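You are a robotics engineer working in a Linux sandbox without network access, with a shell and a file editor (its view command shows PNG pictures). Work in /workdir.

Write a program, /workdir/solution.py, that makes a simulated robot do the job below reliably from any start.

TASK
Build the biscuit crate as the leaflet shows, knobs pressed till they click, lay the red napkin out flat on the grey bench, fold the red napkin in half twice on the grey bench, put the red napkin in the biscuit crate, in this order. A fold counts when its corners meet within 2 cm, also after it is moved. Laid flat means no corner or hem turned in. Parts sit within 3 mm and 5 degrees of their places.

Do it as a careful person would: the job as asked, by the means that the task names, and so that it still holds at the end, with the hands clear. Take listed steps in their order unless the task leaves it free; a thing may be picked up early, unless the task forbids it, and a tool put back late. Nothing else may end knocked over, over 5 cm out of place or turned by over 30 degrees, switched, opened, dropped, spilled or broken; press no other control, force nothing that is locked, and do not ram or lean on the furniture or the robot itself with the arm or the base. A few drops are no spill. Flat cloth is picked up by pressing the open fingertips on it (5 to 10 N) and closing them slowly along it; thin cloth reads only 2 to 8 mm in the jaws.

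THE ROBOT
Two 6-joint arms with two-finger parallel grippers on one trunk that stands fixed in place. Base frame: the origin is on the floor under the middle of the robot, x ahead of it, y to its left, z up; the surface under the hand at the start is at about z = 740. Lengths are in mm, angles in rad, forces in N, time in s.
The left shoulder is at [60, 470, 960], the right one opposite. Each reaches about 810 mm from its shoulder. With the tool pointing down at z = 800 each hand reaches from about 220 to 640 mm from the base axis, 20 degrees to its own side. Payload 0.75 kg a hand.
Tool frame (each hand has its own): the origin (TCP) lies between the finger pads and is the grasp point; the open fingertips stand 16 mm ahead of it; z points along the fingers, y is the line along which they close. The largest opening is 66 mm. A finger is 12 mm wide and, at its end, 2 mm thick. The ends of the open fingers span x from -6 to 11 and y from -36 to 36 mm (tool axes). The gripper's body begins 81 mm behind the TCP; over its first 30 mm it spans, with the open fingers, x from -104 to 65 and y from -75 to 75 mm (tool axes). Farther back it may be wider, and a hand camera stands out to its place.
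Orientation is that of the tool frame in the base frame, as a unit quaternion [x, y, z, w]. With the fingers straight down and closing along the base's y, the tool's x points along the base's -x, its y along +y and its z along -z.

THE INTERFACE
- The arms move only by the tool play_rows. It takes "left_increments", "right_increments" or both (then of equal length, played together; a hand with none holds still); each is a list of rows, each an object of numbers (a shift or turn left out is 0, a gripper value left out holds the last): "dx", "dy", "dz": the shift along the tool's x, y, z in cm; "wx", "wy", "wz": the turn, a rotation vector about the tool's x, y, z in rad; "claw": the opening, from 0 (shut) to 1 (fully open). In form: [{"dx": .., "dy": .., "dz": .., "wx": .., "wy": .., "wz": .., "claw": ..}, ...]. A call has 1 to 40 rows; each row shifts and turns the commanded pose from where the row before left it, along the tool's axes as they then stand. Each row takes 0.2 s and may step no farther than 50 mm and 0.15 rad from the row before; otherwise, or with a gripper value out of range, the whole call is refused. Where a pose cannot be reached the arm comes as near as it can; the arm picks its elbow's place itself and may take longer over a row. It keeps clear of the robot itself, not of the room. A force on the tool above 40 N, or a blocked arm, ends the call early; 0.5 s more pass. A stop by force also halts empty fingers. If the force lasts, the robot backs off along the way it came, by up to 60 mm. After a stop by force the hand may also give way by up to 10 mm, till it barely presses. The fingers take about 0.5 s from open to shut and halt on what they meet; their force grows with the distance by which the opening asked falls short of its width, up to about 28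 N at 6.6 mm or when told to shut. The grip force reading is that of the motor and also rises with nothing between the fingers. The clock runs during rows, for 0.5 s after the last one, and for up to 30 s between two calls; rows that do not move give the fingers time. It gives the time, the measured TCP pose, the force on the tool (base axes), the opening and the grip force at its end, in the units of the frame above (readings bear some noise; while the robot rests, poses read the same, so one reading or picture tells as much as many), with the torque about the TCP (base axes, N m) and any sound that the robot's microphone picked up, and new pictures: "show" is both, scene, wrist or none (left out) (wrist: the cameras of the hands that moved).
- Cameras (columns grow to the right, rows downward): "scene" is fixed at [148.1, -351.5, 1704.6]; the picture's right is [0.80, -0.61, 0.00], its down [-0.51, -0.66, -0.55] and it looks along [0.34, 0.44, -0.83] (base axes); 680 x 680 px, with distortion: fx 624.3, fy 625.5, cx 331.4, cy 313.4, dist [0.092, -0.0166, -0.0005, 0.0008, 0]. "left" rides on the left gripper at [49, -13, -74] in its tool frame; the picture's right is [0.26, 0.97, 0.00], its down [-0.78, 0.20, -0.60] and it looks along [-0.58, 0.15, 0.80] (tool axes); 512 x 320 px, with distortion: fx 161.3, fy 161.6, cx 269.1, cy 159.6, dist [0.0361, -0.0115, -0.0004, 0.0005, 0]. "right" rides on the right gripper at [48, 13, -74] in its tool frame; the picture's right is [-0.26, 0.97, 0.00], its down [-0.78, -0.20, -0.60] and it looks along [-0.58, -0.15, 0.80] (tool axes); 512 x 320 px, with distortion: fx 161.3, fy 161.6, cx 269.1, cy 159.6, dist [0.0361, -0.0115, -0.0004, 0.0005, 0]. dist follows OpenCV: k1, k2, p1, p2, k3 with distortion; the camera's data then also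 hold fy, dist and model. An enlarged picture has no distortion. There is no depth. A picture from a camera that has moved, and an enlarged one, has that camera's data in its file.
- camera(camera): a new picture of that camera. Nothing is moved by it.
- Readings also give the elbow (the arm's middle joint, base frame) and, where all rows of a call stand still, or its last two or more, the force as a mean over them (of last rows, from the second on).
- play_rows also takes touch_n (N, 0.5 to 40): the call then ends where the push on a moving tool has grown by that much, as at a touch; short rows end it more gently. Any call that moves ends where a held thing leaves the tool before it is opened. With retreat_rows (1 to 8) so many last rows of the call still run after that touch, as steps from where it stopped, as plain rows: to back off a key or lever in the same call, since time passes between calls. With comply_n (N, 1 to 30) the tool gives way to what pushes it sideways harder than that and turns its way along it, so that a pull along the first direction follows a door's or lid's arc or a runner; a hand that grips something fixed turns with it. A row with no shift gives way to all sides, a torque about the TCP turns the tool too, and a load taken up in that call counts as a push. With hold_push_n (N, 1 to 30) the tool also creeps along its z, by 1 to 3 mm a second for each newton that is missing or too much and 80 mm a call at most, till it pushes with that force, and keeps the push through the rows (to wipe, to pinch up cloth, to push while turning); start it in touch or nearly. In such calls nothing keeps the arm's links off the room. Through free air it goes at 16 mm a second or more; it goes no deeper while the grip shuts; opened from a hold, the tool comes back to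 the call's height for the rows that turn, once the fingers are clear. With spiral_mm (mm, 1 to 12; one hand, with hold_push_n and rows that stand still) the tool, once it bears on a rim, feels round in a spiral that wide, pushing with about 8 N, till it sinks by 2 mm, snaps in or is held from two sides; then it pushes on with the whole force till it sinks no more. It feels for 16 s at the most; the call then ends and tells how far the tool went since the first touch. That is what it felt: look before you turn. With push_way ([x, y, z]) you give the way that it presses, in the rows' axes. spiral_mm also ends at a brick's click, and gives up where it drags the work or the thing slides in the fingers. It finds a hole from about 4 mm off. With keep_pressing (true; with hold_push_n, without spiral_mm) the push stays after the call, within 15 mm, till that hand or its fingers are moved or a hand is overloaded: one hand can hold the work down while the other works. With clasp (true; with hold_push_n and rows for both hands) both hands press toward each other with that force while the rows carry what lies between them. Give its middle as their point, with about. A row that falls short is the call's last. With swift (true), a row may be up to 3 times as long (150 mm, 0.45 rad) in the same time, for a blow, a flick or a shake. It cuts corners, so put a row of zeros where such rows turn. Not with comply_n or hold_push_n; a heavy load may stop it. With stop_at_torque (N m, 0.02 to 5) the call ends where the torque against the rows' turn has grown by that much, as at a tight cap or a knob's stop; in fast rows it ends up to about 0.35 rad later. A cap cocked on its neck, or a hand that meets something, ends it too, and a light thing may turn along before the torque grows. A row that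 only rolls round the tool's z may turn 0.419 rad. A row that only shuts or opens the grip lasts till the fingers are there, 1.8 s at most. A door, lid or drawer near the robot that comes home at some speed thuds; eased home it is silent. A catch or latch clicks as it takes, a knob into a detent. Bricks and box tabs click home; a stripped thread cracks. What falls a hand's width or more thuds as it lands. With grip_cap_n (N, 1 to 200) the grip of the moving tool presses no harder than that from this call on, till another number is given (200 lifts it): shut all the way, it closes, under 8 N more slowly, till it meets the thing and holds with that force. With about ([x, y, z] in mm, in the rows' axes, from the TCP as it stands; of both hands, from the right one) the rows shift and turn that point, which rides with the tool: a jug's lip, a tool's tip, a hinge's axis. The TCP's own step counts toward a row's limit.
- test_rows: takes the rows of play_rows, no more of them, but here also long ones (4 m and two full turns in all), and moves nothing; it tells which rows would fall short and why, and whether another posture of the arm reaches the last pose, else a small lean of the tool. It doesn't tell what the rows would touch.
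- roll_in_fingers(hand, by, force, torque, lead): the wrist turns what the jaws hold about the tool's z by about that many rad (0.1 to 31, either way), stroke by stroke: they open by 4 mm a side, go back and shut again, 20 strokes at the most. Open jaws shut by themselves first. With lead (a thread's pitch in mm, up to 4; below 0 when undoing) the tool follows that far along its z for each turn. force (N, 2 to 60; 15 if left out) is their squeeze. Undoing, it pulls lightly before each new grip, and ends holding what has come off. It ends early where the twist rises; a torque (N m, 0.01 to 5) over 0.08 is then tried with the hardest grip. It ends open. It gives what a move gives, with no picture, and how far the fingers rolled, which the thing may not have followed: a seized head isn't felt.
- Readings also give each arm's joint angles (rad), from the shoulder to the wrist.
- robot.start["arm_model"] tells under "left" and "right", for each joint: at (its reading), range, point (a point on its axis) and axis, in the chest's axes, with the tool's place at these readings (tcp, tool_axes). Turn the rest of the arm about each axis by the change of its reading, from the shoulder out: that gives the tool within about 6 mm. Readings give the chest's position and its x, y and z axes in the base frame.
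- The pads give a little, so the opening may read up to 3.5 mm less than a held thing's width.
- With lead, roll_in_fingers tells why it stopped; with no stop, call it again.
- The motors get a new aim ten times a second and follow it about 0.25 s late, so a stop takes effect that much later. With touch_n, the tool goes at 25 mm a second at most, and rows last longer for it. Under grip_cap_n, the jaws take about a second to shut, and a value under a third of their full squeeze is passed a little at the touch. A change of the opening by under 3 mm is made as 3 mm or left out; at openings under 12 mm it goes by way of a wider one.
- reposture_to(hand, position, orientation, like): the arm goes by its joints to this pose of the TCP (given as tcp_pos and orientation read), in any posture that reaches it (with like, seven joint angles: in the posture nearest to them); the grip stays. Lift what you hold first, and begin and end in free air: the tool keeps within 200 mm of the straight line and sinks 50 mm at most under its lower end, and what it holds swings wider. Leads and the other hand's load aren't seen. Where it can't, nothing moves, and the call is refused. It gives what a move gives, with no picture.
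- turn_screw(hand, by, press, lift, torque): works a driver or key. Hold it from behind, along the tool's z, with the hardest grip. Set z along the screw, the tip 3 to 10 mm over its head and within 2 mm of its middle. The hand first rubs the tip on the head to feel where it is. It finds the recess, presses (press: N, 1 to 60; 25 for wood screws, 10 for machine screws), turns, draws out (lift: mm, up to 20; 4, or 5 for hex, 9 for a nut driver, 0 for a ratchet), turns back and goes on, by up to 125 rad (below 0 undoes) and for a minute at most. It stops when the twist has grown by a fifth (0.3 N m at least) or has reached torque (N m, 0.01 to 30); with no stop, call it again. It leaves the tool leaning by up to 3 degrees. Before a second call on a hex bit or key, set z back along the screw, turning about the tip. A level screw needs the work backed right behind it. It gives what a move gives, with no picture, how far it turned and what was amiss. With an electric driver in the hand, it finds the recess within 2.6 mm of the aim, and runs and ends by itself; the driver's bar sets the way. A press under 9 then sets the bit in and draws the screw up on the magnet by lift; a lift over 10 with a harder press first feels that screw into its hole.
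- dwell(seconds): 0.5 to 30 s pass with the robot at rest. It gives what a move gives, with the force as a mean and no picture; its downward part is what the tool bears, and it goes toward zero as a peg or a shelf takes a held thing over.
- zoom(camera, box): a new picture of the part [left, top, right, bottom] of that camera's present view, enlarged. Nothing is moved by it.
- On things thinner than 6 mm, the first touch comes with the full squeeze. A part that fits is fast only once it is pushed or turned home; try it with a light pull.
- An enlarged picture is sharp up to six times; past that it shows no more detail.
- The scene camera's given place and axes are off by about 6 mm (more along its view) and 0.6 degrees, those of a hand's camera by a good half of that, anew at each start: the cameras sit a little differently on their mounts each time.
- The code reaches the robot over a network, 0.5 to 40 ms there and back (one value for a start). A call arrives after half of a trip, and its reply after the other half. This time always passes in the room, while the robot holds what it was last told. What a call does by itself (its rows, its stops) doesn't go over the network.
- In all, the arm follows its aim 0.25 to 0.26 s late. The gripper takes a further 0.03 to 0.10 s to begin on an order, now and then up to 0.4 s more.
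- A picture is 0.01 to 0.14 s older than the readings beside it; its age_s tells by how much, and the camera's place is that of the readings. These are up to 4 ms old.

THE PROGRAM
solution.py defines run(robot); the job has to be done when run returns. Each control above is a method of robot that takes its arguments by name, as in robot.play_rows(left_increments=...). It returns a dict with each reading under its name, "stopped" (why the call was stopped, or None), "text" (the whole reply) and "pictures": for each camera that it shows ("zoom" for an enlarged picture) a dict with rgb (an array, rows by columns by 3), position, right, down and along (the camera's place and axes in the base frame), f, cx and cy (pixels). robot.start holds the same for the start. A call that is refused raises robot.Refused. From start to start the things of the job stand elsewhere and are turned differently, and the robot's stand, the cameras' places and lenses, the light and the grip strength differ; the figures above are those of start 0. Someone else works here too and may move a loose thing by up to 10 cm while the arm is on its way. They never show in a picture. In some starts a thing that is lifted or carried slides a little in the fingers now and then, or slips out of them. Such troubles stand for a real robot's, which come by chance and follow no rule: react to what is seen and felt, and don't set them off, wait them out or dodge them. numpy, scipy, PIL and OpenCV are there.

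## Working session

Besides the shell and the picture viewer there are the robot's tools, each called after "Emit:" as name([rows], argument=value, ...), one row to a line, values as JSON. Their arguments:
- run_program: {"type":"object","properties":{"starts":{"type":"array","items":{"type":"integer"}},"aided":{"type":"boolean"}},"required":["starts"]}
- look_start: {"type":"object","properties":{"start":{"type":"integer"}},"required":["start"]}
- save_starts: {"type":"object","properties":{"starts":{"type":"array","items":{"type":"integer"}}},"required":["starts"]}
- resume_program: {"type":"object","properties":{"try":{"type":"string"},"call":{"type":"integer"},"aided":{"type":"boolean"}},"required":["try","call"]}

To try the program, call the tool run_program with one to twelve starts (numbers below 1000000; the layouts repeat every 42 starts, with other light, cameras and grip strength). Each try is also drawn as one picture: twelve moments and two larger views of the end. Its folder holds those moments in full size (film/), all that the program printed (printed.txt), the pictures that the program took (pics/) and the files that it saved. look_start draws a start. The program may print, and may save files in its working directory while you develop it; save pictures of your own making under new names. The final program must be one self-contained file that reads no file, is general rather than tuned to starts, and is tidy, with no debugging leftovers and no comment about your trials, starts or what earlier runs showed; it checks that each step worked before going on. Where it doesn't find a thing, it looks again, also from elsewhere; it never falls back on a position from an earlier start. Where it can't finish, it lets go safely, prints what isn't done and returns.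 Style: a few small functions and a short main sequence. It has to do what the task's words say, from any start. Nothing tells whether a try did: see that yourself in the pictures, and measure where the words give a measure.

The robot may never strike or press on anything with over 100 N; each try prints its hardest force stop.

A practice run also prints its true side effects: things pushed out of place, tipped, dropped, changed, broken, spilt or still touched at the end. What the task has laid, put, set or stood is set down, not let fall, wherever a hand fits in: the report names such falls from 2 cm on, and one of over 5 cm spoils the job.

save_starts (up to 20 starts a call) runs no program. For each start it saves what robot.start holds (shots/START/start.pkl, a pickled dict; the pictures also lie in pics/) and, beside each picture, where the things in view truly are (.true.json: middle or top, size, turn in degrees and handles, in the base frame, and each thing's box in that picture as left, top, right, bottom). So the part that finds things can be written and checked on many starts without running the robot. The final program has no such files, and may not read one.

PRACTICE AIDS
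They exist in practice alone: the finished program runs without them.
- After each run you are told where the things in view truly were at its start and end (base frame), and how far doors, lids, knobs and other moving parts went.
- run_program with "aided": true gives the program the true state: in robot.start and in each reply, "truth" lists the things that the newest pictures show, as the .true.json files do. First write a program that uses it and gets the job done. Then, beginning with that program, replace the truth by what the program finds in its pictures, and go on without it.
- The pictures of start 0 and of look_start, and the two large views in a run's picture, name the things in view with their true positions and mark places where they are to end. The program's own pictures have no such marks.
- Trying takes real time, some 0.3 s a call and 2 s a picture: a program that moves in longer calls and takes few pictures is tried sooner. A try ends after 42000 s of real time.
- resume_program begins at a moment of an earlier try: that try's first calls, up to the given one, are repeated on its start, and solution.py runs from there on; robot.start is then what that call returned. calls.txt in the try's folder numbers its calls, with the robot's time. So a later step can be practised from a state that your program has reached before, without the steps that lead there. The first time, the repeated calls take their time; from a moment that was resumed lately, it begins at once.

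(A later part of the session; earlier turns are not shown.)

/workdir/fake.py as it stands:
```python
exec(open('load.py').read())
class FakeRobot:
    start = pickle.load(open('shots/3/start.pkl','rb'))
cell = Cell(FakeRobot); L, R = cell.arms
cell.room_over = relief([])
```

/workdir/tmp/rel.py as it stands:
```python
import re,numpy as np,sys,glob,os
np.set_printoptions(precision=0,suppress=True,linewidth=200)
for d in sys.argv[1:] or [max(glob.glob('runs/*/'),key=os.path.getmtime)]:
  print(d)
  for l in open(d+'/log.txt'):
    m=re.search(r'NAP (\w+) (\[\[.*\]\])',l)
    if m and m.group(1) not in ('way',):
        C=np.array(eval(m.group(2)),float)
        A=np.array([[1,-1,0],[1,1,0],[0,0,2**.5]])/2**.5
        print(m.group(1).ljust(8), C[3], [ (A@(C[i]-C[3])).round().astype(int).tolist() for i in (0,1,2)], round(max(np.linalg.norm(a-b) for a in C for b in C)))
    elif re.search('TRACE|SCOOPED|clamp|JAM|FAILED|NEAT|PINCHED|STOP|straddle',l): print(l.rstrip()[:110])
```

```bash
cd /workdir; cat lib/j_crate.py lib/i_find.py; cat exp/d_w.py; echo ----; cat exp/d_b.py
```

```text
# ---------------------------------------------------------------- sides and rails

CRATE_AT = frame([398, 72, BENCH], turn(Z, -3))      # where the left arm reaches all of the crate
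CARRY = BENCH + 165                                  # with the tool this high, what it carries clears the crate


def strain(q):
    """How awkward a posture is: near a joint's end, with the elbow stretched, or with the wrist straight."""
    room = np.minimum(q - LIMITS[:, 0], LIMITS[:, 1] - q)
    straight = np.interp(abs(q[4]), [0, 0.25, 0.5], [20, 1.5, 0])
    return 10 * np.maximum(0.25 - room, 0).sum() + 3 * max(1.0 - q[2], 0) + straight + 0.5 * (q[4] < 0) + 0.1 * abs(q[5])


def column(arm, T, top):
    """The strain of going straight down to T from the height top, and the posture up there."""
    start = arm.posture(T)
    postures = None if start is None else arm.postures(line(T, shifted(T, (top - T[2, 3]) * Z), step=45), start)
    return (np.inf, None) if postures is None else (max(map(strain, [start] + postures)), postures[-1])


def swing_over(arm, T, top):
    cost, q = column(arm, T, top)
    if q is None:
        raise Failed(f"the {arm.side} arm cannot reach {T[:3, 3].round()}")
    arm.swing(shifted(T, (top - T[2, 3]) * Z), q)


def grip_height(part):
    return 32.0 if part.shape is RAIL else part.shape.corners[:, 2].max() - 14


def wall_holds(part):
    """The ways to hold a side or a rail in its middle, leaning along it, each with a cost."""
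    return [((lean / 18) ** 2, frame(grip_height(part) * Z, turn(Y, lean) @ pointing_down(flip)) @ frame(-3 * X))
            for flip in (0, 180) for lean in range(-40, 41, 5)]


def cheapest(arm, ways):
    """Of ways (cost, tool pose at the start, at the end, ...), the one that is easiest for the arm."""
    def effort(way):
        (a, first), (b, last) = (column(arm, T, max(CARRY, T[2, 3] + 50)) for T in way[1:3])
        return way[0] + a + b + (0.3 * np.abs(first - last).max() if np.isfinite(a + b) else 0)
    cost, best = min(((effort(way), way) for way in ways), key=lambda pair: pair[0])
    log('plan', cost, best[0])
    if not np.isfinite(cost):
        raise Failed(f"a part of the crate is out of the {arm.side} arm's reach")
    return best


def watch_from(cell, bearing):
    """Turns a hand's camera on the crate: the left one from the left, else the right one."""
    cell.watcher = cell.left if bearing > 0 else cell.right
    poses = [aimed(cell.watcher, cell.base.T[:3, 3] + 40 * Z, distance, bearing, elevation) for distance, elevation in ((400, 36), (450, 55), (560, 40))]
    cell.watcher.swing(next((T for T in poses if cell.watcher.posture(T) is not None), poses[0]))


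def find_crate(cell):
    """Checks that the crate is where it was, and looks for it if it is not."""
    base, arm = cell.base, cell.watcher
    for attempt in range(4):
        before = base.expect(base.T, (8, 8, 0), (0, 0, 3)).T
        cell.fit(cell.views([base.corners], cell.arms if attempt > 1 else [arm], scene=attempt > 0), [base], (12,) + NEAR)
        log('crate', attempt, base.share, deg(gap(before, base.T))[[0, 1, 5]])
        if base.share > 0.3:
            return cell.place_crate(base.T)
        cell.place_crate(before)
        picture, eye = (arm.camera.shoot(), arm.eye(arm.joints)) if attempt == 1 else (cell.scene.shoot(), cell.scene_eye)
        search(picture, eye, [base, *cell.built], 140, range(-45, 45, 3))
    raise Failed("the crate is not to be seen")


def crate_holds(cell):
    """Where the crate, as far as it is built, can be held to draw it along."""
    if not cell.built:
        return [(0, frame([-PITCH, y, 45], pointing_down(yaw))) for y in (-PITCH, PITCH) for yaw in (0, 90, -90)]
    tops = {tuple(place[:2, 3]): (part, place) for part, place in cell.built.items() if part.shape is not KNOB}
    return [(cost, place @ hold) for part, place in tops.values() for cost, hold in wall_holds(part)]


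def move_crate(cell, arm, goal, within):
    """Draws the crate over the bench while the other hand watches, going past the goal by as much as it lags."""
    base, bearing = cell.base, -110 if arm is cell.left else 100
    arrived = lambda: np.all(np.abs(gap(base.T, goal)[[0, 1, 5]]) < [within, within, within / 90])
    park(arm)
    watch_from(cell, bearing)
    find_crate(cell)
    for _ in range(5):
        log('move', deg(gap(base.T, goal))[[0, 1, 5]])
        if arrived():
            return
        hold = cheapest(arm, [(cost, base.T @ hold, goal @ hold, hold) for cost, hold in crate_holds(cell)])[3]
        swing_over(arm, base.T @ hold, CARRY + 15)
        arm.move(shifted(base.T @ hold, 60 * Z), width=46, rest=1)
        before = base.T
        find_crate(cell)
        if np.linalg.norm(gap(before, base.T)[:3]) < 8:
            arm.move(base.T @ hold, step=8, rest=1)
            arm.grip(0, 4)
            rep(arm, 'post')
            for _ in range(4):
                if arrived() or arm.width < 3:
                    break
                start, step = arm.goal @ inv(hold), gap(base.T, goal) * [1, 1, 0, 0, 0, 1]
                arm.play([T @ hold for T in line(start, nudged(start, step), step=np.clip(np.linalg.norm(step) / 30, 5, 10))])
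                cell.place_crate(frame((arm.pose @ inv(hold))[:3, 3] * [1, 1, 0] + BENCH * Z, goal[:3, :3]))
                if np.linalg.norm(step) > 150:
                    watch_from(cell, bearing)
                find_crate(cell)
                log('  dragged', deg(gap(base.T, goal))[[0, 1, 5]], arm.force)
            arm.relax()
            arm.grip(46)
        arm.rise(CARRY + 15)
        find_crate(cell)
    raise Failed("the crate does not come to where it is needed")


def take_part(cell, part, hold, opening):
    """Lifts a side or a rail off the board. Gives the tool's pose on it."""
    arm = cell.left
    swing_over(arm, part.T @ hold, CARRY)
    arm.move(shifted(part.T @ hold, 60 * Z), width=opening, rest=1)
    arm.settle()
    part.expect(part.T, (3, 3, 0), (0.2, 0, 1))
    views = cell.views([part.corners], [arm], scene=False)
    cell.fit(views, [part])
    draw('take', views, [part], cell.things)
    log('take', part.share, deg(gap(part.prior, part.T)))
    if part.share < 0.2:
        part.T = part.prior
        raise Failed("a side or a rail is not where it was")
    arm.move(shifted(part.T @ hold, 40 * Z), part.T @ hold, step=8, rest=1)
    arm.grip(0, 4)
    rep(arm, 'shut')
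    hold = inv(part.T) @ arm.pose
    hold[1, 3] = 0
    arm.rise(arm.goal[2, 3] + 25, 6)
    arm.rise(CARRY + 25)
    rep(arm, 'lifted')
    check_grip(arm)
    return hold


def check_grip(arm):
    arm.read(arm.robot.dwell(seconds=0.5))
    if arm.width < 2.5:
        raise Failed("a part has slipped out of the fingers")


def best_fit(cell, views, part, starts, shift, tilt, enough=1.0):
    """Fits a part from each of some poses till one fit is good enough, and keeps the best."""
    fits = []
    for T in starts:
        cell.fit([(picture, Guess(eye.T, None, 0.5, 0.1)) for picture, eye in views], [part.expect(T, shift, tilt)], (14,) + NEAR)
        fits.append((part.share, part.T))
        if part.share > enough:
            break
    log('   best fit', [round(f[0], 2) for f in fits])
    share, part.T = max(fits, key=lambda pair: pair[0])
    return share


def find_part(cell, part, places):
    """Looks for a side or a rail that has been moved or has fallen: at each of some places, and then round them."""
    arm, alike = cell.left, [thing for thing in cell.things if thing is not part and thing.shape.colour == part.shape.colour]
    for T, wide in [(T, wide) for wide in (False, True) for T in places]:
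        arm.swing(aimed(arm, T[:3, 3], 330, heading(arm.shoulder - T[:3, 3]), 62))
        arm.grip(OPENING, 1)
        views, starts = cell.views([T[:3, 3] + block(*[np.multiply([-1, 1], 140 + 90 * wide)] * 2, [20])], [arm]), []
        for tilt in (0, 30, -30) + (90, -90) * wide:
            part.T = T @ frame(R=turn(X, tilt))
            if wide:
                search(views[1][0], views[1][1].T, [part], 130, range(-90, 90, 5), alike)
            starts += [part.T] + [part.T @ frame(20 * Z, turn(Y, slant)) for slant in (-11, 0, 11) if not wide and not tilt]
        share = best_fit(cell, views, part, starts, 8, (12, 4, 4), 0.55)
        draw('find', views, [part], cell.things)
        log('find part', share, part.T[:3, 3], part.T[:3, 2])
        if share > 0.3:
            return
    raise Failed("a side or a rail is not to be seen")


def watch_part(cell, part, hold):
    """Looks at the part in the left hand and at the crate. Gives the tool's pose on the part."""
    arm, base = cell.left, cell.base
    check_grip(arm)
    part.T = arm.pose @ inv(hold)
    ends = [apply(part.T, block([x - 25, x + 25], [-20, 20], [-50, 40])) for x in (-105, 105)]
    views = cell.views(ends + [np.vstack([part.corners, base.corners])], [cell.right], scene=False)
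    fit_both = lambda: cell.fit(views, [part.expect(part.T, (4, 1, 4), (0.7, 3, 0.7)), base.expect(base.T, (3, 3, 0), (0, 0, 1))])
    fit_both()
    if part.share < 0.4:                 # it may have slid in the fingers
        slides = [frame(hold[:3, 3] - down * Z, turn(Y, twist)) @ frame(-hold[:3, 3]) for down in (0, 12, 22) for twist in (0, -12, 12, -24, 24)]
        if best_fit(cell, views, part, [part.prior @ slide for slide in slides], (6, 1, 6), (0.7, 5, 0.7), 0.5) < 0.2:
            part.T = arm.pose @ inv(hold)
        fit_both()
    cell.place_crate(base.T)
    if base.share < 0.25:
        find_crate(cell)
    draw('watch', views, [part, base], cell.things)
    log('  watch', part.share, base.share, 'part', deg(gap(part.prior, part.T)), 'base', deg(gap(base.prior, base.T))[[0, 1, 5]], 'err', gap(arm.goal, arm.pose)[:3], 'F', arm.force)
    return inv(part.T) @ arm.pose


def misfit(part, seat):
    """How far each end of a side or a rail is from its place, in the place's axes."""
    ends = np.array([-PITCH * X, PITCH * X])
    return apply(inv(seat) @ part.T, ends) - ends


def wiggle(arm, radius, twist):
    T = arm.goal
    circles = [np.r_[radius * min(1, a / 540) * level(a), 0, 0, twist * np.sin(np.radians(0.6 * a))] for a in range(0, 1080, 45)]
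    arm.play([nudged(T, step) for step in circles] + [T, T], lead=False)


def fit_part(cell, part, place, bearing):
    """Takes a side or a rail from the board and lowers it into its place (given in the base's frame)."""
    arm = cell.left
    opening, entry = (28, PEG_TOP - POST_TOP) if part.shape is RAIL else (20, POST_TOP - FLOOR)
    places = (place, place @ frame(R=turn(Z, 180)))
    if part.T[2, 2] < 0.7:
        raise Failed("a side or a rail has fallen over")
    hold, place = cheapest(arm, [(cost, part.T @ hold, cell.base.T @ p @ hold, hold, p) for cost, hold in wall_holds(part) for p in places])[3:]
    hold = take_part(cell, part, hold, opening)
    watch_from(cell, bearing)
    over = lambda up: shifted(cell.base.T @ place @ hold, up * Z)
    highest = lambda: misfit(part, cell.base.T @ place)[:, 2].max()
    swing_over(arm, over(0), max(CARRY, over(PEG_TOP - place[2, 3] + 35)[2, 3]))
    for _ in range(8):
        for up, step in ((PEG_TOP - place[2, 3] + 14, 8), (entry + 6, 4)):
            arm.move(over(arm.goal[2, 3] - over(0)[2, 3] - 5), over(up), step=step, rest=1)
            arm.settle()
            hold = watch_part(cell, part, hold)
            log('   misfit', up, misfit(part, cell.base.T @ place).ravel())
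        arm.move(over(entry + 4), over(entry - 10), step=2, rest=2)
        hold = watch_part(cell, part, hold)
        log('   misfit in', misfit(part, cell.base.T @ place).ravel())
        if highest() > entry - 4.5:
            wiggle(arm, 2.5, 0.01)
            hold = watch_part(cell, part, hold)
            log('   misfit wiggled', misfit(part, cell.base.T @ place).ravel())
        if highest() <= entry - 4.5:
            arm.move(over(entry - 13), over(-4), step=4, rest=2)
            hold = watch_part(cell, part, hold)
            log('   misfit down', misfit(part, cell.base.T @ place).ravel())
            if highest() < 2.5:
                break
        arm.rise(over(PEG_TOP - place[2, 3] + 35)[2, 3], 6)
    else:
        raise Failed("a side or a rail does not go into its place")
    arm.relax(1)
    arm.grip(opening + 4)
    arm.rise(CARRY)
    cell.built[part] = place
    cell.place_crate(cell.base.T)


def build_walls(cell, parts):
    green, cream, red, other_green, rail, other_rail = parts
    for part, x, y in ((cream, 1, 0), (red, -1, 0), (green, 0, 1), (other_green, 0, -1), (rail, 0, 1), (other_rail, 0, -1)):
        log('== part', part.shape.colour, x, y)
        place = frame([x * PITCH, y * PITCH, POST_TOP if part.shape is RAIL else FLOOR], turn(Z, 90 * x))
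        haunts = part.T, cell.base.T @ place
        persist(cell, lambda _: fit_part(cell, part, place, -70 if x < 0 else -110), 4, lambda _: find_part(cell, part, haunts))


# ---------------------------------------------------------------- finding the parts

KIT = ((GREEN, -90, 8), (CREAM, -55, 8), (RED, -20, 8), (GREEN, 15, 8), (RAIL, 53, 20), (RAIL, 96, 20))   # as they stand on their board


def survey(cell):
    """Finds the base and the board of parts, and with them the scene camera's true place."""
    clear_view(cell, (450, 90))
    picture = cell.scene.shoot()
    base = Guess(frame([450, 100, BENCH]), BASE)
    parts = [Guess(frame([475, 400 + y, BENCH + z]), shape) for shape, y, z in KIT]
    rack = Guess(parts[1].T @ frame(17.5 * Y), RACK)
    scores = search(picture, picture.eye, [base], 250, range(-45, 45, 3)), search(picture, picture.eye, parts + [rack], 220, range(-30, 31, 3))
    cell.things = [base, *parts, rack]
    views = cell.views([base.corners, np.vstack([p.corners for p in parts])], trust=25)
    for reaches in (NEAR, CLOSE):
        base.expect(base.T, (8, 8, 0), (0, 0, 3))
        for part in parts:
            part.expect(part.T, (8, 8, 0), (0.2, 0, 2))
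        cell.fit(views, [base, *parts], reaches)
    rack.T = parts[1].T @ frame(17.5 * Y)
    cell.scene_eye = views[0][1].T
    draw('survey', views, cell.things[:-1], cell.things)
    log('survey', *scores, [round(t.share, 2) for t in cell.things], deg(gap(views[0][1].prior, views[0][1].T)))
    cell.base, cell.rack = base, rack
    cell.left.wall = max(cell.left.wall, parts[-1].T[1, 3] + 100)
    park(cell.right)
    return parts
PEEK[0] = True
arm = R
centre = np.array([440, -90, BENCH + 1])
for test in P['tests']:
    P.update(test)
    corners = laid_corners(cell, 4)
    C, M = corners[1], corners[3]
    u = unit(M - C); inward = heading(u)
    _, stance, arm.inner = footing(cell, arm, C + P['s'] * u, inward + 90, 66, [P['inner']])
    swing_over(arm, posed(stance), HOVER)
    glide({arm: [moved(stance, 70 * Z)]}, 20, 2, OPENING)
    look = look_with(cell, arm, C, 60)
    C2 = look.trued(corners)[1]; log('corner', C, C2, stance)
    stance = moved(stance, C2 - C)
    come_near({arm: stance}, 66); touch({arm: stance}); bear([arm], 6)
    peek([arm], 'a', 45)
    for width in np.arange(60, 10, -6):
        set_jaws([arm], width)
        if width in (36, 12): peek([arm], 'b', 45)
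    clamp([arm], 2)
    gaps(cell.robot, 'shut')
    lift_off([arm], 24, grip_cap_n=14); log('SCOOPED', arm.width, arm.squeeze); peek([arm], 'up', 45)
    gaps(cell.robot, 'scooped')
    now = stance_of(arm)[:3]; pin = C2 + P['s'] * u; Lh = 231 - P['s']
    lean = lambda k: tipped(u, -k * P['pitch'])
    glide({arm: [holding(arm, now + a * u + up * Z, inward + 90, lean(k)) for a, up, k in ((25, 60, 0.4), (100, 170, 1), (110, 250, 1))]}, 12, 3)
    gaps(cell.robot, 'hang')
    L.swing(next(T for T in [aimed(L, stance_of(arm)[:3] - 100 * Z, d, b, e) for d, b, e in ((380, 90, 20), (420, 100, 25), (420, 115, 30), (400, 125, 40))] if L.posture(T) is not None)); L.grip(OPENING, 1); snap(L, stance_of(arm)[:3] - 90 * Z, 'side', 130); park(L)
    end = pin + centre - corners.mean(0) - Z
    route = lambda *stops: {arm: [holding(arm, end + a * Lh * u + (8 + up * Lh) * Z, inward + 90, lean(min(1, 1.5 * up))) for a, up in stops]}
    glide(route((1.1, 1.2), (1.1, 1.05)), 10, 3)
    glide(route((0.85, 0.9), (0.5, 0.6), (0.25, 0.3), (0.1, 0.08), (0, 0)), 8, 2)
    gaps(cell.robot, 'laid'); peek([arm], 'laid', 90)
    for width in (14, 30, 50, 66): set_jaws([arm], width)
    lift_off([arm], 30); back_off([arm])
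    gaps(cell.robot, 'out')
    look_over(cell, R, centre, 150, 3)
----
PEEK[0] = True
arm = R
for test in P['tests']:
    P.update(test)
    corners = laid_corners(cell, 4)
    crease = corners[[0, 3]].mean(0)
    inward = heading(corners[1:3].mean(0) - crease)
    if not scoop(cell, {arm: (crease, inward)}, P['depth'], 4, {arm: -1}): raise Failed('no scoop')
    gaps(cell.robot, 'scooped')
    now = stance_of(arm)[:3]; lean = stance_of(arm)[3:5]
    glide({arm: [holding(arm, now + along * level(inward) + up * Z, inward, lean) for along, up in ((15, 45), (60, 110), (90, 200))]}, 12, 3)
    gaps(cell.robot, 'hang'); zoomed(cell, stance_of(arm)[:3] * [1, 1, 0] + 880 * Z, 'hang', 130)
    F = frame([490, -20, BENCH])
    route = lambda *stops: {arm: [holding(arm, apply(F, [along, 0, up]), 0, lean) for along, up in stops]}
    glide(route((92, 200), (92, 165)), 10, 3)
    gaps(cell.robot, 'hang')
    glide(route((90, 138), (50, 112), (5, 78), (-35, 40), (-52, 15)), 8, 2)
    gaps(cell.robot, 'laid'); peek([arm], 'laid', 90)
    roll_out([arm], 180, 20, 24, 120)
    gaps(cell.robot, 'out')
    look_over(cell, R, F[:3, 3], 150, 3)
```

```bash
cd /workdir; cat exp/d_in.py; echo ----; cat exp/d_m.py; echo ---; cat exp/d_s.py; echo; grep -l "wipe\|smooth\|edge" exp/d_*.py; ls -lt tmp/*.py | head; grep -n "210" exp/d_*.py | head
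```

```text
PEEK[0] = True
put_in(cell); log('STOWED')
----
PEEK[0] = False
arm = R
centre = np.array([455, -110, BENCH + 1])
corners = laid_corners(cell, 4)
by = centre - corners.mean(0)
spot = corners[0] + 42 * unit(corners.mean(0) - corners[0]) + 3 * Z
slide({arm: [holding(arm, spot + k * by, 50 + 90 * arm.inner) for k in np.linspace(0, 1, 5)]})
checkpoint(cell, 'slid')
for test in P['tests']:
    P.update(test)
    corners = laid_corners(cell, 4)
    C, M = corners[1], corners[3]
    u = unit(C - M); inward = heading(u)
    if not scoop(cell, {arm: (M, inward)}, P['depth'], 4): raise Failed('no scoop')
    gaps(cell.robot, 'scooped')
    now = stance_of(arm)[:3]
    glide({arm: [holding(arm, now + a * u + up * Z, inward) for a, up in ((25, 60), (100, 170), (110, 240))]}, 12, 3)
    F = frame(centre - Z, turn(Z, -45))
    route = lambda *stops: {arm: [holding(arm, apply(F, [a, 0, up]), -45) for a, up in stops]}
    def tell(tag):
        t = nap(cell.robot, tag)
        log('TRACE', apply(inv(F), (arm.pose @ TIPS)[:3, 3]).round(), apply(inv(F), np.array(t['own_corners']))[[3, 0, 1, 2]].round().astype(int).tolist())
    glide(route((115, 250), (115, 215)), 10, 3); tell('hang')
    for stop in P['route']:
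        glide(route(stop), 8, 1); tell('way')
    roll_out([arm], 135, 4, 24, 120)
    gaps(cell.robot, 'out')
---
PEEK[0] = True
arm = R
if P.get('slide'):
    corners = laid_corners(cell, 4)
    by = [490, -115, BENCH + 1] - corners[1]
    lead = max(corners, key=lambda corner: corner @ by)
    first = holding(arm, lead + 42 * unit(corners.mean(0) - lead) + 3 * Z, heading(lead - arm.shoulder) + 90 * arm.inner)
    slide({arm: [first, eased(arm, moved(first, by))]})
for test in P['tests']:
    P.update(test)
    corners = laid_corners(cell, 4)
    C, M = corners[1], corners[3]
    along, inw = unit(corners[0] - C), unit(corners[2] - C)
    if P['edge'] == 'far': along, inw = inw, along
    inward = heading(inw); spot = C + P['inset'] * along
    if not scoop(cell, {arm: (spot, inward)}, P['depth'], 4): raise Failed('no scoop')
    gaps(cell.robot, 'scooped')
    pin = spot + P['depth'] * inw; u = unit(corners.mean(0) - pin); Lh = (M - pin) @ u
    now = stance_of(arm)[:3]
    glide({arm: [holding(arm, now + a * u + up * Z, inward) for a, up in ((25, 60), (100, 170), (110, 240))]}, 12, 3)
    gaps(cell.robot, 'hang'); peek([arm], 'hang', 100)
    end = pin + [410, -30, BENCH + 1] - corners.mean(0) - Z
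    route = lambda *stops: {arm: [holding(arm, end + a * Lh * u + (13 + up * (Lh - 5)) * Z, inward) for a, up in stops]}
    glide(route((0.9, 1.3), (0.9, 1.15)), 10, 3)
    glide(route((0.9, 1.0), (0.68, 0.72), (0.42, 0.43), (0.18, 0.18), (0.05, 0)), 8, 2)
    gaps(cell.robot, 'laid'); peek([arm], 'laid', 90)
    roll_out([arm], inward + 180, 22, 28, 120)
    gaps(cell.robot, 'out')
    look_over(cell, R, [410, -30], 150, 3)

exp/d_away.py
exp/d_k.py
exp/d_s.py
exp/d_sc.py
-rw-r--r-- 1 agent agent    667 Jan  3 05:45 tmp/rel.py
-rw-r--r-- 1 agent agent    991 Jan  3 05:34 tmp/f1.py
-rw-r--r-- 1 agent agent    555 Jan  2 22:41 tmp/f3.py
-rw-r--r-- 1 agent agent   9665 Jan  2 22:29 tmp/o_fold_scoop.py
-rw-r--r-- 1 agent agent    824 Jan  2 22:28 tmp/f2.py
-rw-r--r-- 1 agent agent    945 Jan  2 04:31 tmp/lays.py
-rw-r--r-- 1 agent agent   6584 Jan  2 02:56 tmp/o_fold_corner.py
-rw-r--r-- 1 agent agent    461 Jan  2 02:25 tmp/t7.py
-rw-r--r-- 1 agent agent   1606 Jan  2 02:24 tmp/t6.py
-rw-r--r-- 1 agent agent  19078 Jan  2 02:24 tmp/ed.py
exp/d_away.py:15:    go((330, 150, 0), (340, 345, 0), (210, 345, 0), step=24, rest=2)
exp/d_away.py:17:    go((210, 150, 0), (260, 80, 0), step=18)
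```

```bash
cd /workdir; cat exp/d_away.py; cat t31.py; cat t33.py; cat mock.py; cat strip.py; for r in 131 132 133; do head -1 runs/${r}_start13/log.txt; python3 tmp/rel.py runs/${r}_start13; done
```

```text
PEEK[0] = True
for rnd in range(P.get('rounds', 1)):
    look = find_napkin(cell, (455, 0), 260); tips = look.tips(); box = look.box()
    nap(robot, 'round'); log('flaws', flaws(look))
    along = unit(tips[3] - tips[0]); inward = heading(along) - 90; d = P.get('depth', 30)
    if P.get('mode', 'near') == 'near':
        hems = {L: (tips[3] - P.get('inset', 29) * along, inward), R: (tips[0] + P.get('inset', 29) * along, inward)}
    else:
        hems = {L: (tips[3] + 29 * level(inward), inward - 90), R: (tips[0] + 29 * level(inward), inward + 90)}
    if not (scoop(cell, hems, d, 1, {L: 1, R: -1} if P.get('mode', 'near') == 'near' else None) and got_hold(L, R)): log('missed'); continue
    span = np.linalg.norm((stance_of(L) - stance_of(R))[:2]) + 2
    inwards = abreast(cell)
    def go(*stops, **k):
        glide({arm: [holding(arm, [x, side_of(arm) * span / 2, BENCH + up], inw, tipped(X, lean)) for x, up, lean in stops] for arm, inw in inwards.items()}, **k)
    go((330, 150, 0), (340, 345, 0), (210, 345, 0), step=24, rest=2)
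    nap(robot, '!hang')
    go((210, 150, 0), (260, 80, 0), step=18)
    nap(robot, '!edge')
    go((400, 45, 0), (540, 34, P.get('lean', 0)), (P.get('end', 592), P.get('low', 24), P.get('lean', 0)), step=14)
    peek([L, R], 'down'); nap(robot, 'down')
    if P.get('release') == 'roll': roll_out([L, R], 0, P.get('far', 28))
    else: let_go(L, R)
look = find_napkin(cell, (455, 0), 260); nap(robot, 'round'); log('flaws', flaws(look))
exec(open('mock.py').read())
import glob, traceback
def tryit(name, f):
    c=fresh()
    t=c.robot.t
    try: r=f(c); print('OK', name, round(c.robot.t-t), r if not isinstance(r,np.ndarray) else '')
    except Exception as e: print('FAIL', name, repr(e)); traceback.print_exc(limit=-3) if not isinstance(e,Failed) else None
D=np.array([[-1,-1,0],[1,-1,0],[1,1,0],[-1,1,0]])
def sq(dx=0,dy=0,a=0,sx=SIDE,sy=SIDE): return MIDDLE+[dx,dy,0]+(D*[sx/2,sy/2,0])@turn(Z,a).T
class FL:
    def __init__(s,hem): s.hem=hem
    def edge(s,p,i): return p
log=lambda *a:None
look_with=lambda cell,arm,middle,half,floor=0: FL(0)
def lo(c,far,d,by=True):
    t=sq(*d); ends=t[[2,1]] if far else t[[3,0]]; inward=heading(t.mean(0)-ends.mean(0)); k=29 if by else 80
    holds=[(e+k*unit(o-e),inward) for e,o in (ends,ends[::-1])]
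    cost=[round(hardship(c,a,h),1) for a,h in zip(c.arms,holds)]
    if not scoop(c,dict(zip(c.arms,holds)),inners={c.left:-1,c.right:1}): return 'no scoop',cost
    lay_out(c, SPAN if by else hands_apart(c)+6); return cost
for far in (0,1):
    for d in ((0,0,0),(30,30,10),(-20,-30,-10),(20,0,20),(-10,0,0)):
        for by in (True,False): tryit(('lay',far,d,by), lambda c: lo(c,far,d,by))
def f1(c,d):
    pinch_middle(c,sq(*d),1); lay_double(c,1)
for d in ((0,0,0),(39,39,13),(39,-39,-13),(-39,39,-13),(-39,-39,13),(39,39,-13),(39,-39,13)):
    tryit(('fold1',d), lambda c: f1(c,d))
def f2(c,d):
    pinch_middle(c,sq(*d,sy=SIDE/2),2); lay_double(c,2)
for d in ((0,15,0),(39,39,13),(39,-39,-13),(-39,39,-13),(-39,-39,13),(39,39,-13),(39,-39,13)):
    tryit(('fold2',d), lambda c: f2(c,d))
for x in (410,430,450):
    tryit(('turn',x), lambda c: turn_strip(c, sq(x-450,0,0,SIDE/2)))
find_crate=lambda c: None; watch_from=lambda c,k: None; look_in_crate=lambda c: None; neat=lambda *a: True
for way in 'AB':
    P['way']=way
    for d in ((-20,0,0),(-30,15,8),(-10,-15,-8)):
        seq=iter([sq(*d,sx=166,sy=166)]+[sq(490-83-450,-115+83,d[2],166,166)]*9)
        laid_corners=lambda c,l: next(seq)
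        tryit(('put',way,d), put_in)
exec(open('t31.py').read().split("for far in (0,1)")[0])
def f1(c,d):
    assert pinch_middle(c,sq(*d),1); lay_double(c,1)
for d in ((0,0,0),(39,39,13),(-39,-39,13)):
    tryit(('fold1',d), lambda c: f1(c,d))
def f2(c,d):
    return fold_over(c,sq(*d,sy=SIDE/2))
for d in ((0,15,0),(0,-15,0),(-10,0,0),(20,30,10),(20,-30,-10),(-5,30,-10),(-5,-30,10),(20,30,-10),(20,-30,10)):
    tryit(('fold2',d), lambda c: f2(c,d))
exec(open('lk.py').read())
P={}; ORACLE=[None]; CLOCK=[0,0]
for _n in ('draw','draw_look','rep','nap','gaps','peek','snap','checkpoint'): globals()[_n]=lambda *a,**k:None
deg=lambda g: np.r_[g[:3], np.degrees(g[3:])]
class Mock:
    class Refused(Exception): pass
    def __init__(s, n=3):
        s.start=pickle.load(open(f'shots/{n}/start.pkl','rb')); s.t=0.0; s.w={'left':66.,'right':66.}
    def bind(s, cell): s.cell=cell; s.T={a.side:a.aim.copy() for a in cell.arms}
    def reply(s):
        r=dict(stopped=None,text='',clock=s.t)
        for a in s.cell.arms:
            T=s.T[a.side]; q=angles(shifted(T,-a.shoulder),a.q)+lags(a.q).mean(0); T=a.told(q)
            r.update({a.side+'_tcp_pos':T[:3,3],a.side+'_orientation':Rotation.from_matrix(T[:3,:3]).as_quat(),a.side+'_joint angles':np.insert(q*a.signs,2,0),a.side+'_width':s.w[a.side],a.side+'_grasp_force':1.5,a.side+'_wrist_force':[0,0,0]})
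        return r
    def play_rows(s,**k):
        for side in s.T:
            for row in k.get(side+'_increments',[]):
                s.T[side]=s.T[side]@frame(10*np.array([row['dx'],row['dy'],row['dz']]),rotation([row['wx'],row['wy'],row['wz']]))
                assert 0<=row.get('claw',0)<=1
                s.w[side]=row.get('claw',s.w[side]/66)*66 or 5
        if between_hands(*s.T.values())<3: print("HANDS CLOSE", between_hands(*s.T.values()))
        s.t+=0.5+0.2*max(len(v) for a,v in k.items() if 'incr' in a); return s.reply()
    def reposture_to(s,hand,position,orientation,like): s.T[hand]=frame(position,Rotation.from_quat(orientation).as_matrix()); s.t+=2; return s.reply()
    def dwell(s,seconds): s.t+=seconds; return s.reply()
def fresh(n=3):
    r=Mock(n); c=Cell(r); r.bind(c); c.base=Guess(CRATE_ASIDE,BASE); c.things=[c.base]
    for sh,x,y in ((CREAM,1,0),(RED,-1,0),(GREEN,0,1),(GREEN,0,-1),(RAIL,0,1),(RAIL,0,-1)):
        t=Guess(np.eye(4),sh); c.things.append(t); c.built[t]=frame([x*PITCH,y*PITCH,POST_TOP if sh is RAIL else FLOOR],turn(Z,90*x))
    for x in (-PITCH,PITCH):
        for y in (-PITCH,PITCH): t=Guess(np.eye(4),KNOB); c.things.append(t); c.built[t]=frame([x,y,POST_TOP+8])
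    c.place_crate(CRATE_ASIDE); c.room_over=relief(c.things); park(*c.arms); return c
"""Builds the final file from lib/, leaving out the development lines."""
import ast, glob, re, sys
src = ''.join(open(f).read() for f in sorted(glob.glob('/workdir/lib/[a-z]_*.py')))
DEV = {'log', 'draw', 'draw_look', 'rep', 'nap', 'gaps', 'peek', 'snap', 'checkpoint', 'zoomed'}
drop = set()
for node in ast.walk(ast.parse(src)):
    if isinstance(node, ast.Expr) and isinstance(node.value, ast.Call) and getattr(node.value.func, 'id', '') in DEV:
        drop |= set(range(node.lineno, node.end_lineno + 1))
out = ''.join(l for i, l in enumerate(src.splitlines(True), 1) if i not in drop and not l.rstrip().endswith('#D'))
ast.parse(out)
open(sys.argv[1], 'w').write(out)
print(len(out.splitlines()), 'lines; left over:', re.findall(r'\b(?:%s|P|CLOCK|ORACLE|Spy|deg)[(\[.]' % '|'.join(DEV), out))
   0 #0 PARAMS {'from': '124_start13/slid824.pkl', 'call': 824, 'do': 'd_k.py', 'oracle': 70, 'pin': 10, 'depth': 50}
runs/131_start13
laid4    [ 528. -170.  741.] [[2, -1, 1], [4, 5, 0], [-5, 5, 6]] 10
1104 #829 NEAT 4 [-0.3  2.7  6.1  7.1] squares 16 regular 16 [3.1 3.5 3.7 4.1 4.8 7.7]
1121 #838   straddle [0.7 0.8 0.5 2. ]
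1125 #839    STOP play_rows stopped in row 15 (right hand): the held thing left the tool; the commanded pose i
1126 #842   clamp [(3.3, 26.4)]
1128 #843    STOP play_rows stopped in row 4 (right hand): the held thing left the tool; the commanded pose is
1129 #844   SCOOPED 50 [3.3] [3.0] [26.0]
scooped  [ 487. -147.  768.] [[1, 4, 12], [0, 6, 3], [0, 8, 22]] 24
hang     [ 390.  -83. 1057.] [[-1, -1, 12], [-1, 4, 5], [-4, 1, 23]] 23
laid     [ 401. -449.  774.] [[0, 4, 12], [0, 6, 3], [-2, 9, 21]] 23
in       [ 427. -470.  754.] [[3, 1, 1], [3, 7, -3], [-2, 4, 15]] 19
   0 #0 PARAMS {'from': '124_start13/slid824.pkl', 'call': 824, 'do': 'd_k.py', 'oracle': 70, 'pin': 10, 'depth': 34, 'high': 18, 'roll': [16, 30]}
runs/132_start13
laid4    [ 528. -170.  741.] [[2, -1, 1], [4, 5, 0], [-5, 5, 6]] 10
1104 #829 NEAT 4 [-0.3  2.7  6.1  7.1] squares 16 regular 16 [3.1 3.5 3.7 4.1 4.8 7.7]
1121 #838   straddle [0.7 1.1 0.4 2.3]
1124 #841   clamp [(8.6, 16.5)]
1124 #841   JAM right 8.60
1128 #844   SCOOPED 34 [8.9] [8.2] [14.6]
scooped  [ 521. -163.  741.] [[2, -1, 5], [-18, 2, 26], [-16, 4, 37]] 41
hang     [ 380. -169.  753.] [[38, 33, -11], [11, 15, 27], [-37, 79, 316]] 339
laid     [ 359. -276.  786.] [[-37, 103, -44], [-6, -20, -18], [171, -82, -9]] 281
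in       [ 356. -278.  777.] [[-37, 106, -35], [-7, -18, -8], [161, -82, -20]] 274
   0 #0 PARAMS {'from': '124_start13/slid824.pkl', 'call': 824, 'do': 'd_k.py', 'oracle': 70, 'pin': 10, 'depth': 56, 'pat': 1}
runs/133_start13
laid4    [ 528. -170.  741.] [[2, -1, 1], [4, 5, 0], [-5, 5, 6]] 10
1103 #829 NEAT 4 [-0.3  2.7  6.2  7.2] squares 16 regular 16 [3.1 3.5 3.6 4.1 4.8 7.7]
1121 #838   straddle [0.8 0.9 0.2 1.7]
1125 #839    STOP play_rows stopped in row 15 (right hand): the held thing left the tool; the commanded pose i
1127 #842   clamp [(3.3, 18.8)]
1128 #843    STOP play_rows stopped in row 4 (right hand): the held thing left the tool; the commanded pose is
1130 #844   SCOOPED 56 [3.3] [3.0] [29.9]
scooped  [ 483. -144.  767.] [[0, 4, 0], [0, 6, 7], [-4, 30, 28]] 41
hang     [ 385.  -80. 1059.] [[-1, 4, 1], [-1, 4, 8], [-10, 21, 34]] 41
laid     [ 397. -444.  774.] [[1, 4, 0], [1, 5, 7], [2, 30, 27]] 41
in       [ 424. -464.  751.] [[8, 4, 0], [4, 7, 0], [11, 15, 14]] 23
x        [ 424. -464.  751.] [[8, 4, 0], [4, 7, 0], [11, 15, 14]] 23
wiped    [ 425. -465.  751.] [[7, 4, 0], [8, 14, 0], [12, 13, 2]] 18
pressed  [ 426. -464.  750.] [[8, 4, 0], [10, 14, 0], [13, 13, 0]] 18
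patted   [ 426. -464.  751.] [[8, 4, 0], [9, 15, 0], [13, 13, 4]] 18
patted   [ 428. -464.  751.] [[8, 4, 0], [8, 14, 0], [12, 12, 4]] 17
```

```bash
cd /workdir; for d in runs/101_*; do echo -n "$d: "; grep " cal " $d/log.txt | awk '{print $4}' | sort | uniq -c | tr '\n' ' '; echo; done; grep -n "REFUSED\|finds no way" runs/101_*/log.txt | cut -c1-260 | head -20; cat lib/f_parts.py
```

```text
runs/101_start13:       7 left       4 right 
runs/101_start16:       7 left       4 right 
runs/101_start18:       7 left       4 right 
runs/101_start2:       7 left       4 right 
runs/101_start22:       7 left       4 right 
runs/101_start26:       7 left       4 right 
runs/101_start29:       7 left       4 right 
runs/101_start34:       6 left       4 right 
runs/101_start38:       7 left       1 right 
runs/101_start4:       7 left       4 right 
runs/101_start7:       7 left       4 right 
runs/101_start9:       7 left       4 right 
runs/101_start2/log.txt:158: 416 #415    REFUSED swing left [-0.6 -0.2  2.7 -1.3 -0.5  0.9] [-1.4  0.7  1.   0.5  1.4  1.4] it found no way there; nothing moved
runs/101_start2/log.txt:159: 417 #417    REFUSED swing left [-0.6 -0.1  1.9 -1.3 -0.5  0.9] [-0.6 -0.1  1.9 -0.8 -0.   1. ] it found no way there; nothing moved
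runs/101_start2/log.txt:160: 417 #418    REFUSED swing left [-0.6 -0.1  1.9 -1.3 -0.5  0.9] [-0.6 -0.1  1.9 -0.4  0.5  1.1] it found no way there; nothing moved
runs/101_start2/log.txt:161: 417 #419    REFUSED swing left [-0.6 -0.1  1.9 -1.3 -0.5  0.9] [-0.6 -0.1  1.9  0.1  0.9  1.3] it found no way there; nothing moved
runs/101_start2/log.txt:162: 417 #420    REFUSED swing left [-0.6 -0.1  1.9 -1.3 -0.5  0.9] [-0.6 -0.1  1.9  0.5  1.4  1.4] it found no way there; nothing moved
runs/101_start2/log.txt:163: 417 #421    REFUSED swing left [-0.6 -0.1  1.9 -1.3 -0.5  0.9] [-1.4  0.7  1.   0.5  1.4  1.4] it found no way there; nothing moved
runs/101_start2/log.txt:224: 606 #560    REFUSED swing left [-0.5 -0.2  2.7 -1.2 -0.4  0.9] [-1.4  0.7  1.1  0.5  1.4  1.4] it found no way there; nothing moved
runs/101_start2/log.txt:225: 607 #562    REFUSED swing left [-0.6 -0.1  1.9 -1.2 -0.4  0.9] [-0.6 -0.1  1.9 -0.8  0.   1. ] it found no way there; nothing moved
runs/101_start2/log.txt:226: 607 #563    REFUSED swing left [-0.6 -0.1  1.9 -1.2 -0.4  0.9] [-0.6 -0.1  1.9 -0.3  0.5  1.1] it found no way there; nothing moved
runs/101_start2/log.txt:227: 607 #564    REFUSED swing left [-0.6 -0.1  1.9 -1.2 -0.4  0.9] [-0.6 -0.1  1.9  0.1  0.9  1.3] it found no way there; nothing moved
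runs/101_start2/log.txt:228: 607 #565    REFUSED swing left [-0.6 -0.1  1.9 -1.2 -0.4  0.9] [-0.6 -0.1  1.9  0.5  1.4  1.4] it found no way there; nothing moved
runs/101_start2/log.txt:229: 607 #566    REFUSED swing left [-0.6 -0.1  1.9 -1.2 -0.4  0.9] [-1.4  0.7  1.1  0.5  1.4  1.4] it found no way there; nothing moved
runs/101_start2/log.txt:258: 707 #639    REFUSED swing left [-0.6 -0.2  2.6 -1.3 -0.5  0.9] [-1.4  0.7  1.1  0.5  1.4  1.4] it found no way there; nothing moved
runs/101_start2/log.txt:259: 708 #641    REFUSED swing left [-0.6 -0.1  1.9 -1.3 -0.5  0.9] [-0.6 -0.1  1.9 -0.8 -0.   1. ] it found no way there; nothing moved
runs/101_start2/log.txt:260: 708 #642    REFUSED swing left [-0.6 -0.1  1.9 -1.3 -0.5  0.9] [-0.6 -0.1  1.9 -0.4  0.4  1.1] it found no way there; nothing moved
runs/101_start2/log.txt:261: 708 #643    REFUSED swing left [-0.6 -0.1  1.9 -1.3 -0.5  0.9] [-0.6 -0.1  1.9  0.1  0.9  1.3] it found no way there; nothing moved
runs/101_start2/log.txt:262: 708 #644    REFUSED swing left [-0.6 -0.1  1.9 -1.3 -0.5  0.9] [-0.6 -0.1  1.9  0.5  1.4  1.4] it found no way there; nothing moved
runs/101_start2/log.txt:263: 708 #645    REFUSED swing left [-0.6 -0.1  1.9 -1.3 -0.5  0.9] [-1.4  0.7  1.1  0.5  1.4  1.4] it found no way there; nothing moved
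runs/101_start2/log.txt:274: 745 #671    REFUSED swing left [-0.6 -0.2  2.6  1.5  0.4  1.2] [-1.3  0.4  1.6  0.7  0.6 -1.2] it found no way there; nothing moved
runs/101_start2/log.txt:279: 766 #692    REFUSED swing left [-1.4  0.4  1.6  0.7  0.7 -1.1] [-1.2  0.7  1.   0.   1.4 -0.1] it found no way there; nothing moved


# ---------------------------------------------------------------- the parts of the crate

FLOOR, POST_TOP, PEG_TOP, PITCH = 8.0, 58.6, 77.6, 115.0     # heights over the bench; grooves and pegs lie at +-PITCH


def base_shape():
    plate = np.vstack([block([-125.5, 125.5], [-125.5, 125.5], [0, FLOOR]), block([-126, 126], [-126, 126], [0.5, 7.5])])
    ribs = [slab([(a, FLOOR), (b, FLOOR), (a, POST_TOP - 4), (b, POST_TOP - 4), (a + 1.5, POST_TOP), (b - 1.5, POST_TOP)],
                 [104, 110]) for a, b in ((104, 111.6), (118.4, 126))]
    post = [block([110, 126], [110, 126], [FLOOR, POST_TOP]), *ribs, *(rib[:, [1, 0, 2]] for rib in ribs),
            lathe([(3.9, POST_TOP), (3.9, PEG_TOP - 3), (2.8, PEG_TOP)], (PITCH, PITCH))]
    return Shape("wood", [plate] + [solid @ turn(Z, 90 * k).T for k in range(4) for solid in post])


def side_shape(colour):
    arch = slab([(90 * np.cos(a), 50 + 22 * np.sin(a)) for a in np.linspace(0, np.pi, 25)], [-3, 3])
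    return Shape(colour, [block([-109, 109], [-3, 3], [0, 50])] + [arch] * (colour == "cream"))


def rail_shape():
    leg = [(46.8, 8), (37.3, 8), (37.3, 32)] + [(35.5 + 11.3 * np.cos(a), 30.7 + 11.3 * np.sin(a)) for a in np.linspace(0, np.pi / 2, 5)]
    solids = [block([-126, 126], [-11, 11], [0, 8]), block([-37.5, 37.5], [-6, 6], [32, 42])]
    return Shape("brown", solids + [slab([(s * x, z) for x, z in leg], [-6, 6]) for s in (1, -1)],
                 holes=[(np.array([s * PITCH, 0, 8]), 4.35) for s in (1, -1)])


BASE, RAIL = base_shape(), rail_shape()
RED, CREAM, GREEN = map(side_shape, ("red", "cream", "green"))
KNOB = Shape("red", [lathe([(8.8, 0), (8.8, 10.7)]), lathe([(8.8, 10.7), (11, 15.4), (11, 20), (7.8, 26), (3, 28)])])
BULB = np.array([0, 0, 17.7])            # the middle of a knob's head
RACK = Shape("grey", [block([-121, 121], [-68, 68], [0, 11.5])])
BOARD = Shape("grey", [block([-185, 135], [-75, 150], [-8, 0]), block([-100, 100], [75, 150], [0, 12])]
              + [lathe([(3, 0), (3, 8)], (-165, 37.5 + y), 8) for y in (-80, -27, 27, 80)], spacing=50)
```

```bash
cd /workdir; ls runs/131_start13 runs/133_start13 | head -60; cat show.py; cat lk.py
```

```text
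runs/131_start13:
calls.txt
film
film.png
log.txt
p0841_gr.jpg
p0845_upr.jpg
p0852_laidr.jpg
p0859_c.jpg
pics
printed.txt
solution.py
v0828_look.jpg
v0828_look.pkl
v0832_look.jpg
v0832_look.pkl
v0857_look.jpg
v0857_look.pkl

runs/133_start13:
calls.txt
film
film.png
log.txt
p0841_gr.jpg
p0845_upr.jpg
p0852_laidr.jpg
p0859_c.jpg
pics
printed.txt
solution.py
v0828_look.jpg
v0828_look.pkl
v0832_look.jpg
v0832_look.pkl
v0857_look.jpg
v0857_look.pkl
v0881_look.jpg
v0881_look.pkl
import sys, glob
from PIL import Image, ImageDraw
# show.py width file... : packs pictures in rows, scaled to a height
H=int(sys.argv[1]); W=1400
ims=[]
for f in sys.argv[2:]:
    i=Image.open(f).convert('RGB')
    if '_s_' in f: i=i.crop((130,130,600,600))
    k=min(H/i.height, W/i.width); i=i.resize((int(i.width*k),int(i.height*k)),Image.LANCZOS)
    ImageDraw.Draw(i).text((3,3),'/'.join(f.split('/')[-2:])[4:-4],fill=(0,0,255)); ims.append(i)
x=y=0; pos=[]
for i in ims:
    if x+i.width>W: x=0;y+=H
    pos.append((x,y)); x+=i.width
M=Image.new('RGB',(max(p[0]+i.width for p,i in zip(pos,ims)),y+H))
for p,i in zip(pos,ims): M.paste(i,p)
M.save('/workdir/tmp/m.jpg',quality=88); print(M.size)
exec(open('fake.py').read())
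def load_look(f, floor=0):
    d = pickle.load(open(f,'rb')); e = d['eye']
    pic = Picture(dict(rgb=d['rgb'], f=d['f'], cx=d['centre'][0], cy=d['centre'][1], right=e[:3,0], down=e[:3,1], along=e[:3,2], position=e[:3,3]), d['white'])
    return Look([], pic, e, floor), d
def top(look, middle, h, n=600, marks=(), floor=0):
    xs = middle[0] + np.linspace(h, -h, n); ys = middle[1] + np.linspace(h, -h, n)
    Pp = np.stack(np.broadcast_arrays(xs[:, None], ys[None, :], 741.+floor), -1)
    im = cv2.remap(look.picture.rgb, (look.picture.project(Pp, look.eye) - 0.5).astype(np.float32), None, cv2.INTER_LINEAR)
    px = lambda p: (int((middle[1] + h - p[1]) * (n - 1) / (2 * h)), int((middle[0] + h - p[0]) * (n - 1) / (2 * h)))
    for pts, col in marks:
        for p in pts: cv2.circle(im, px(p), 3, col, -1 if len(pts) < 70 else 1)
    return im[..., ::-1].copy()
```

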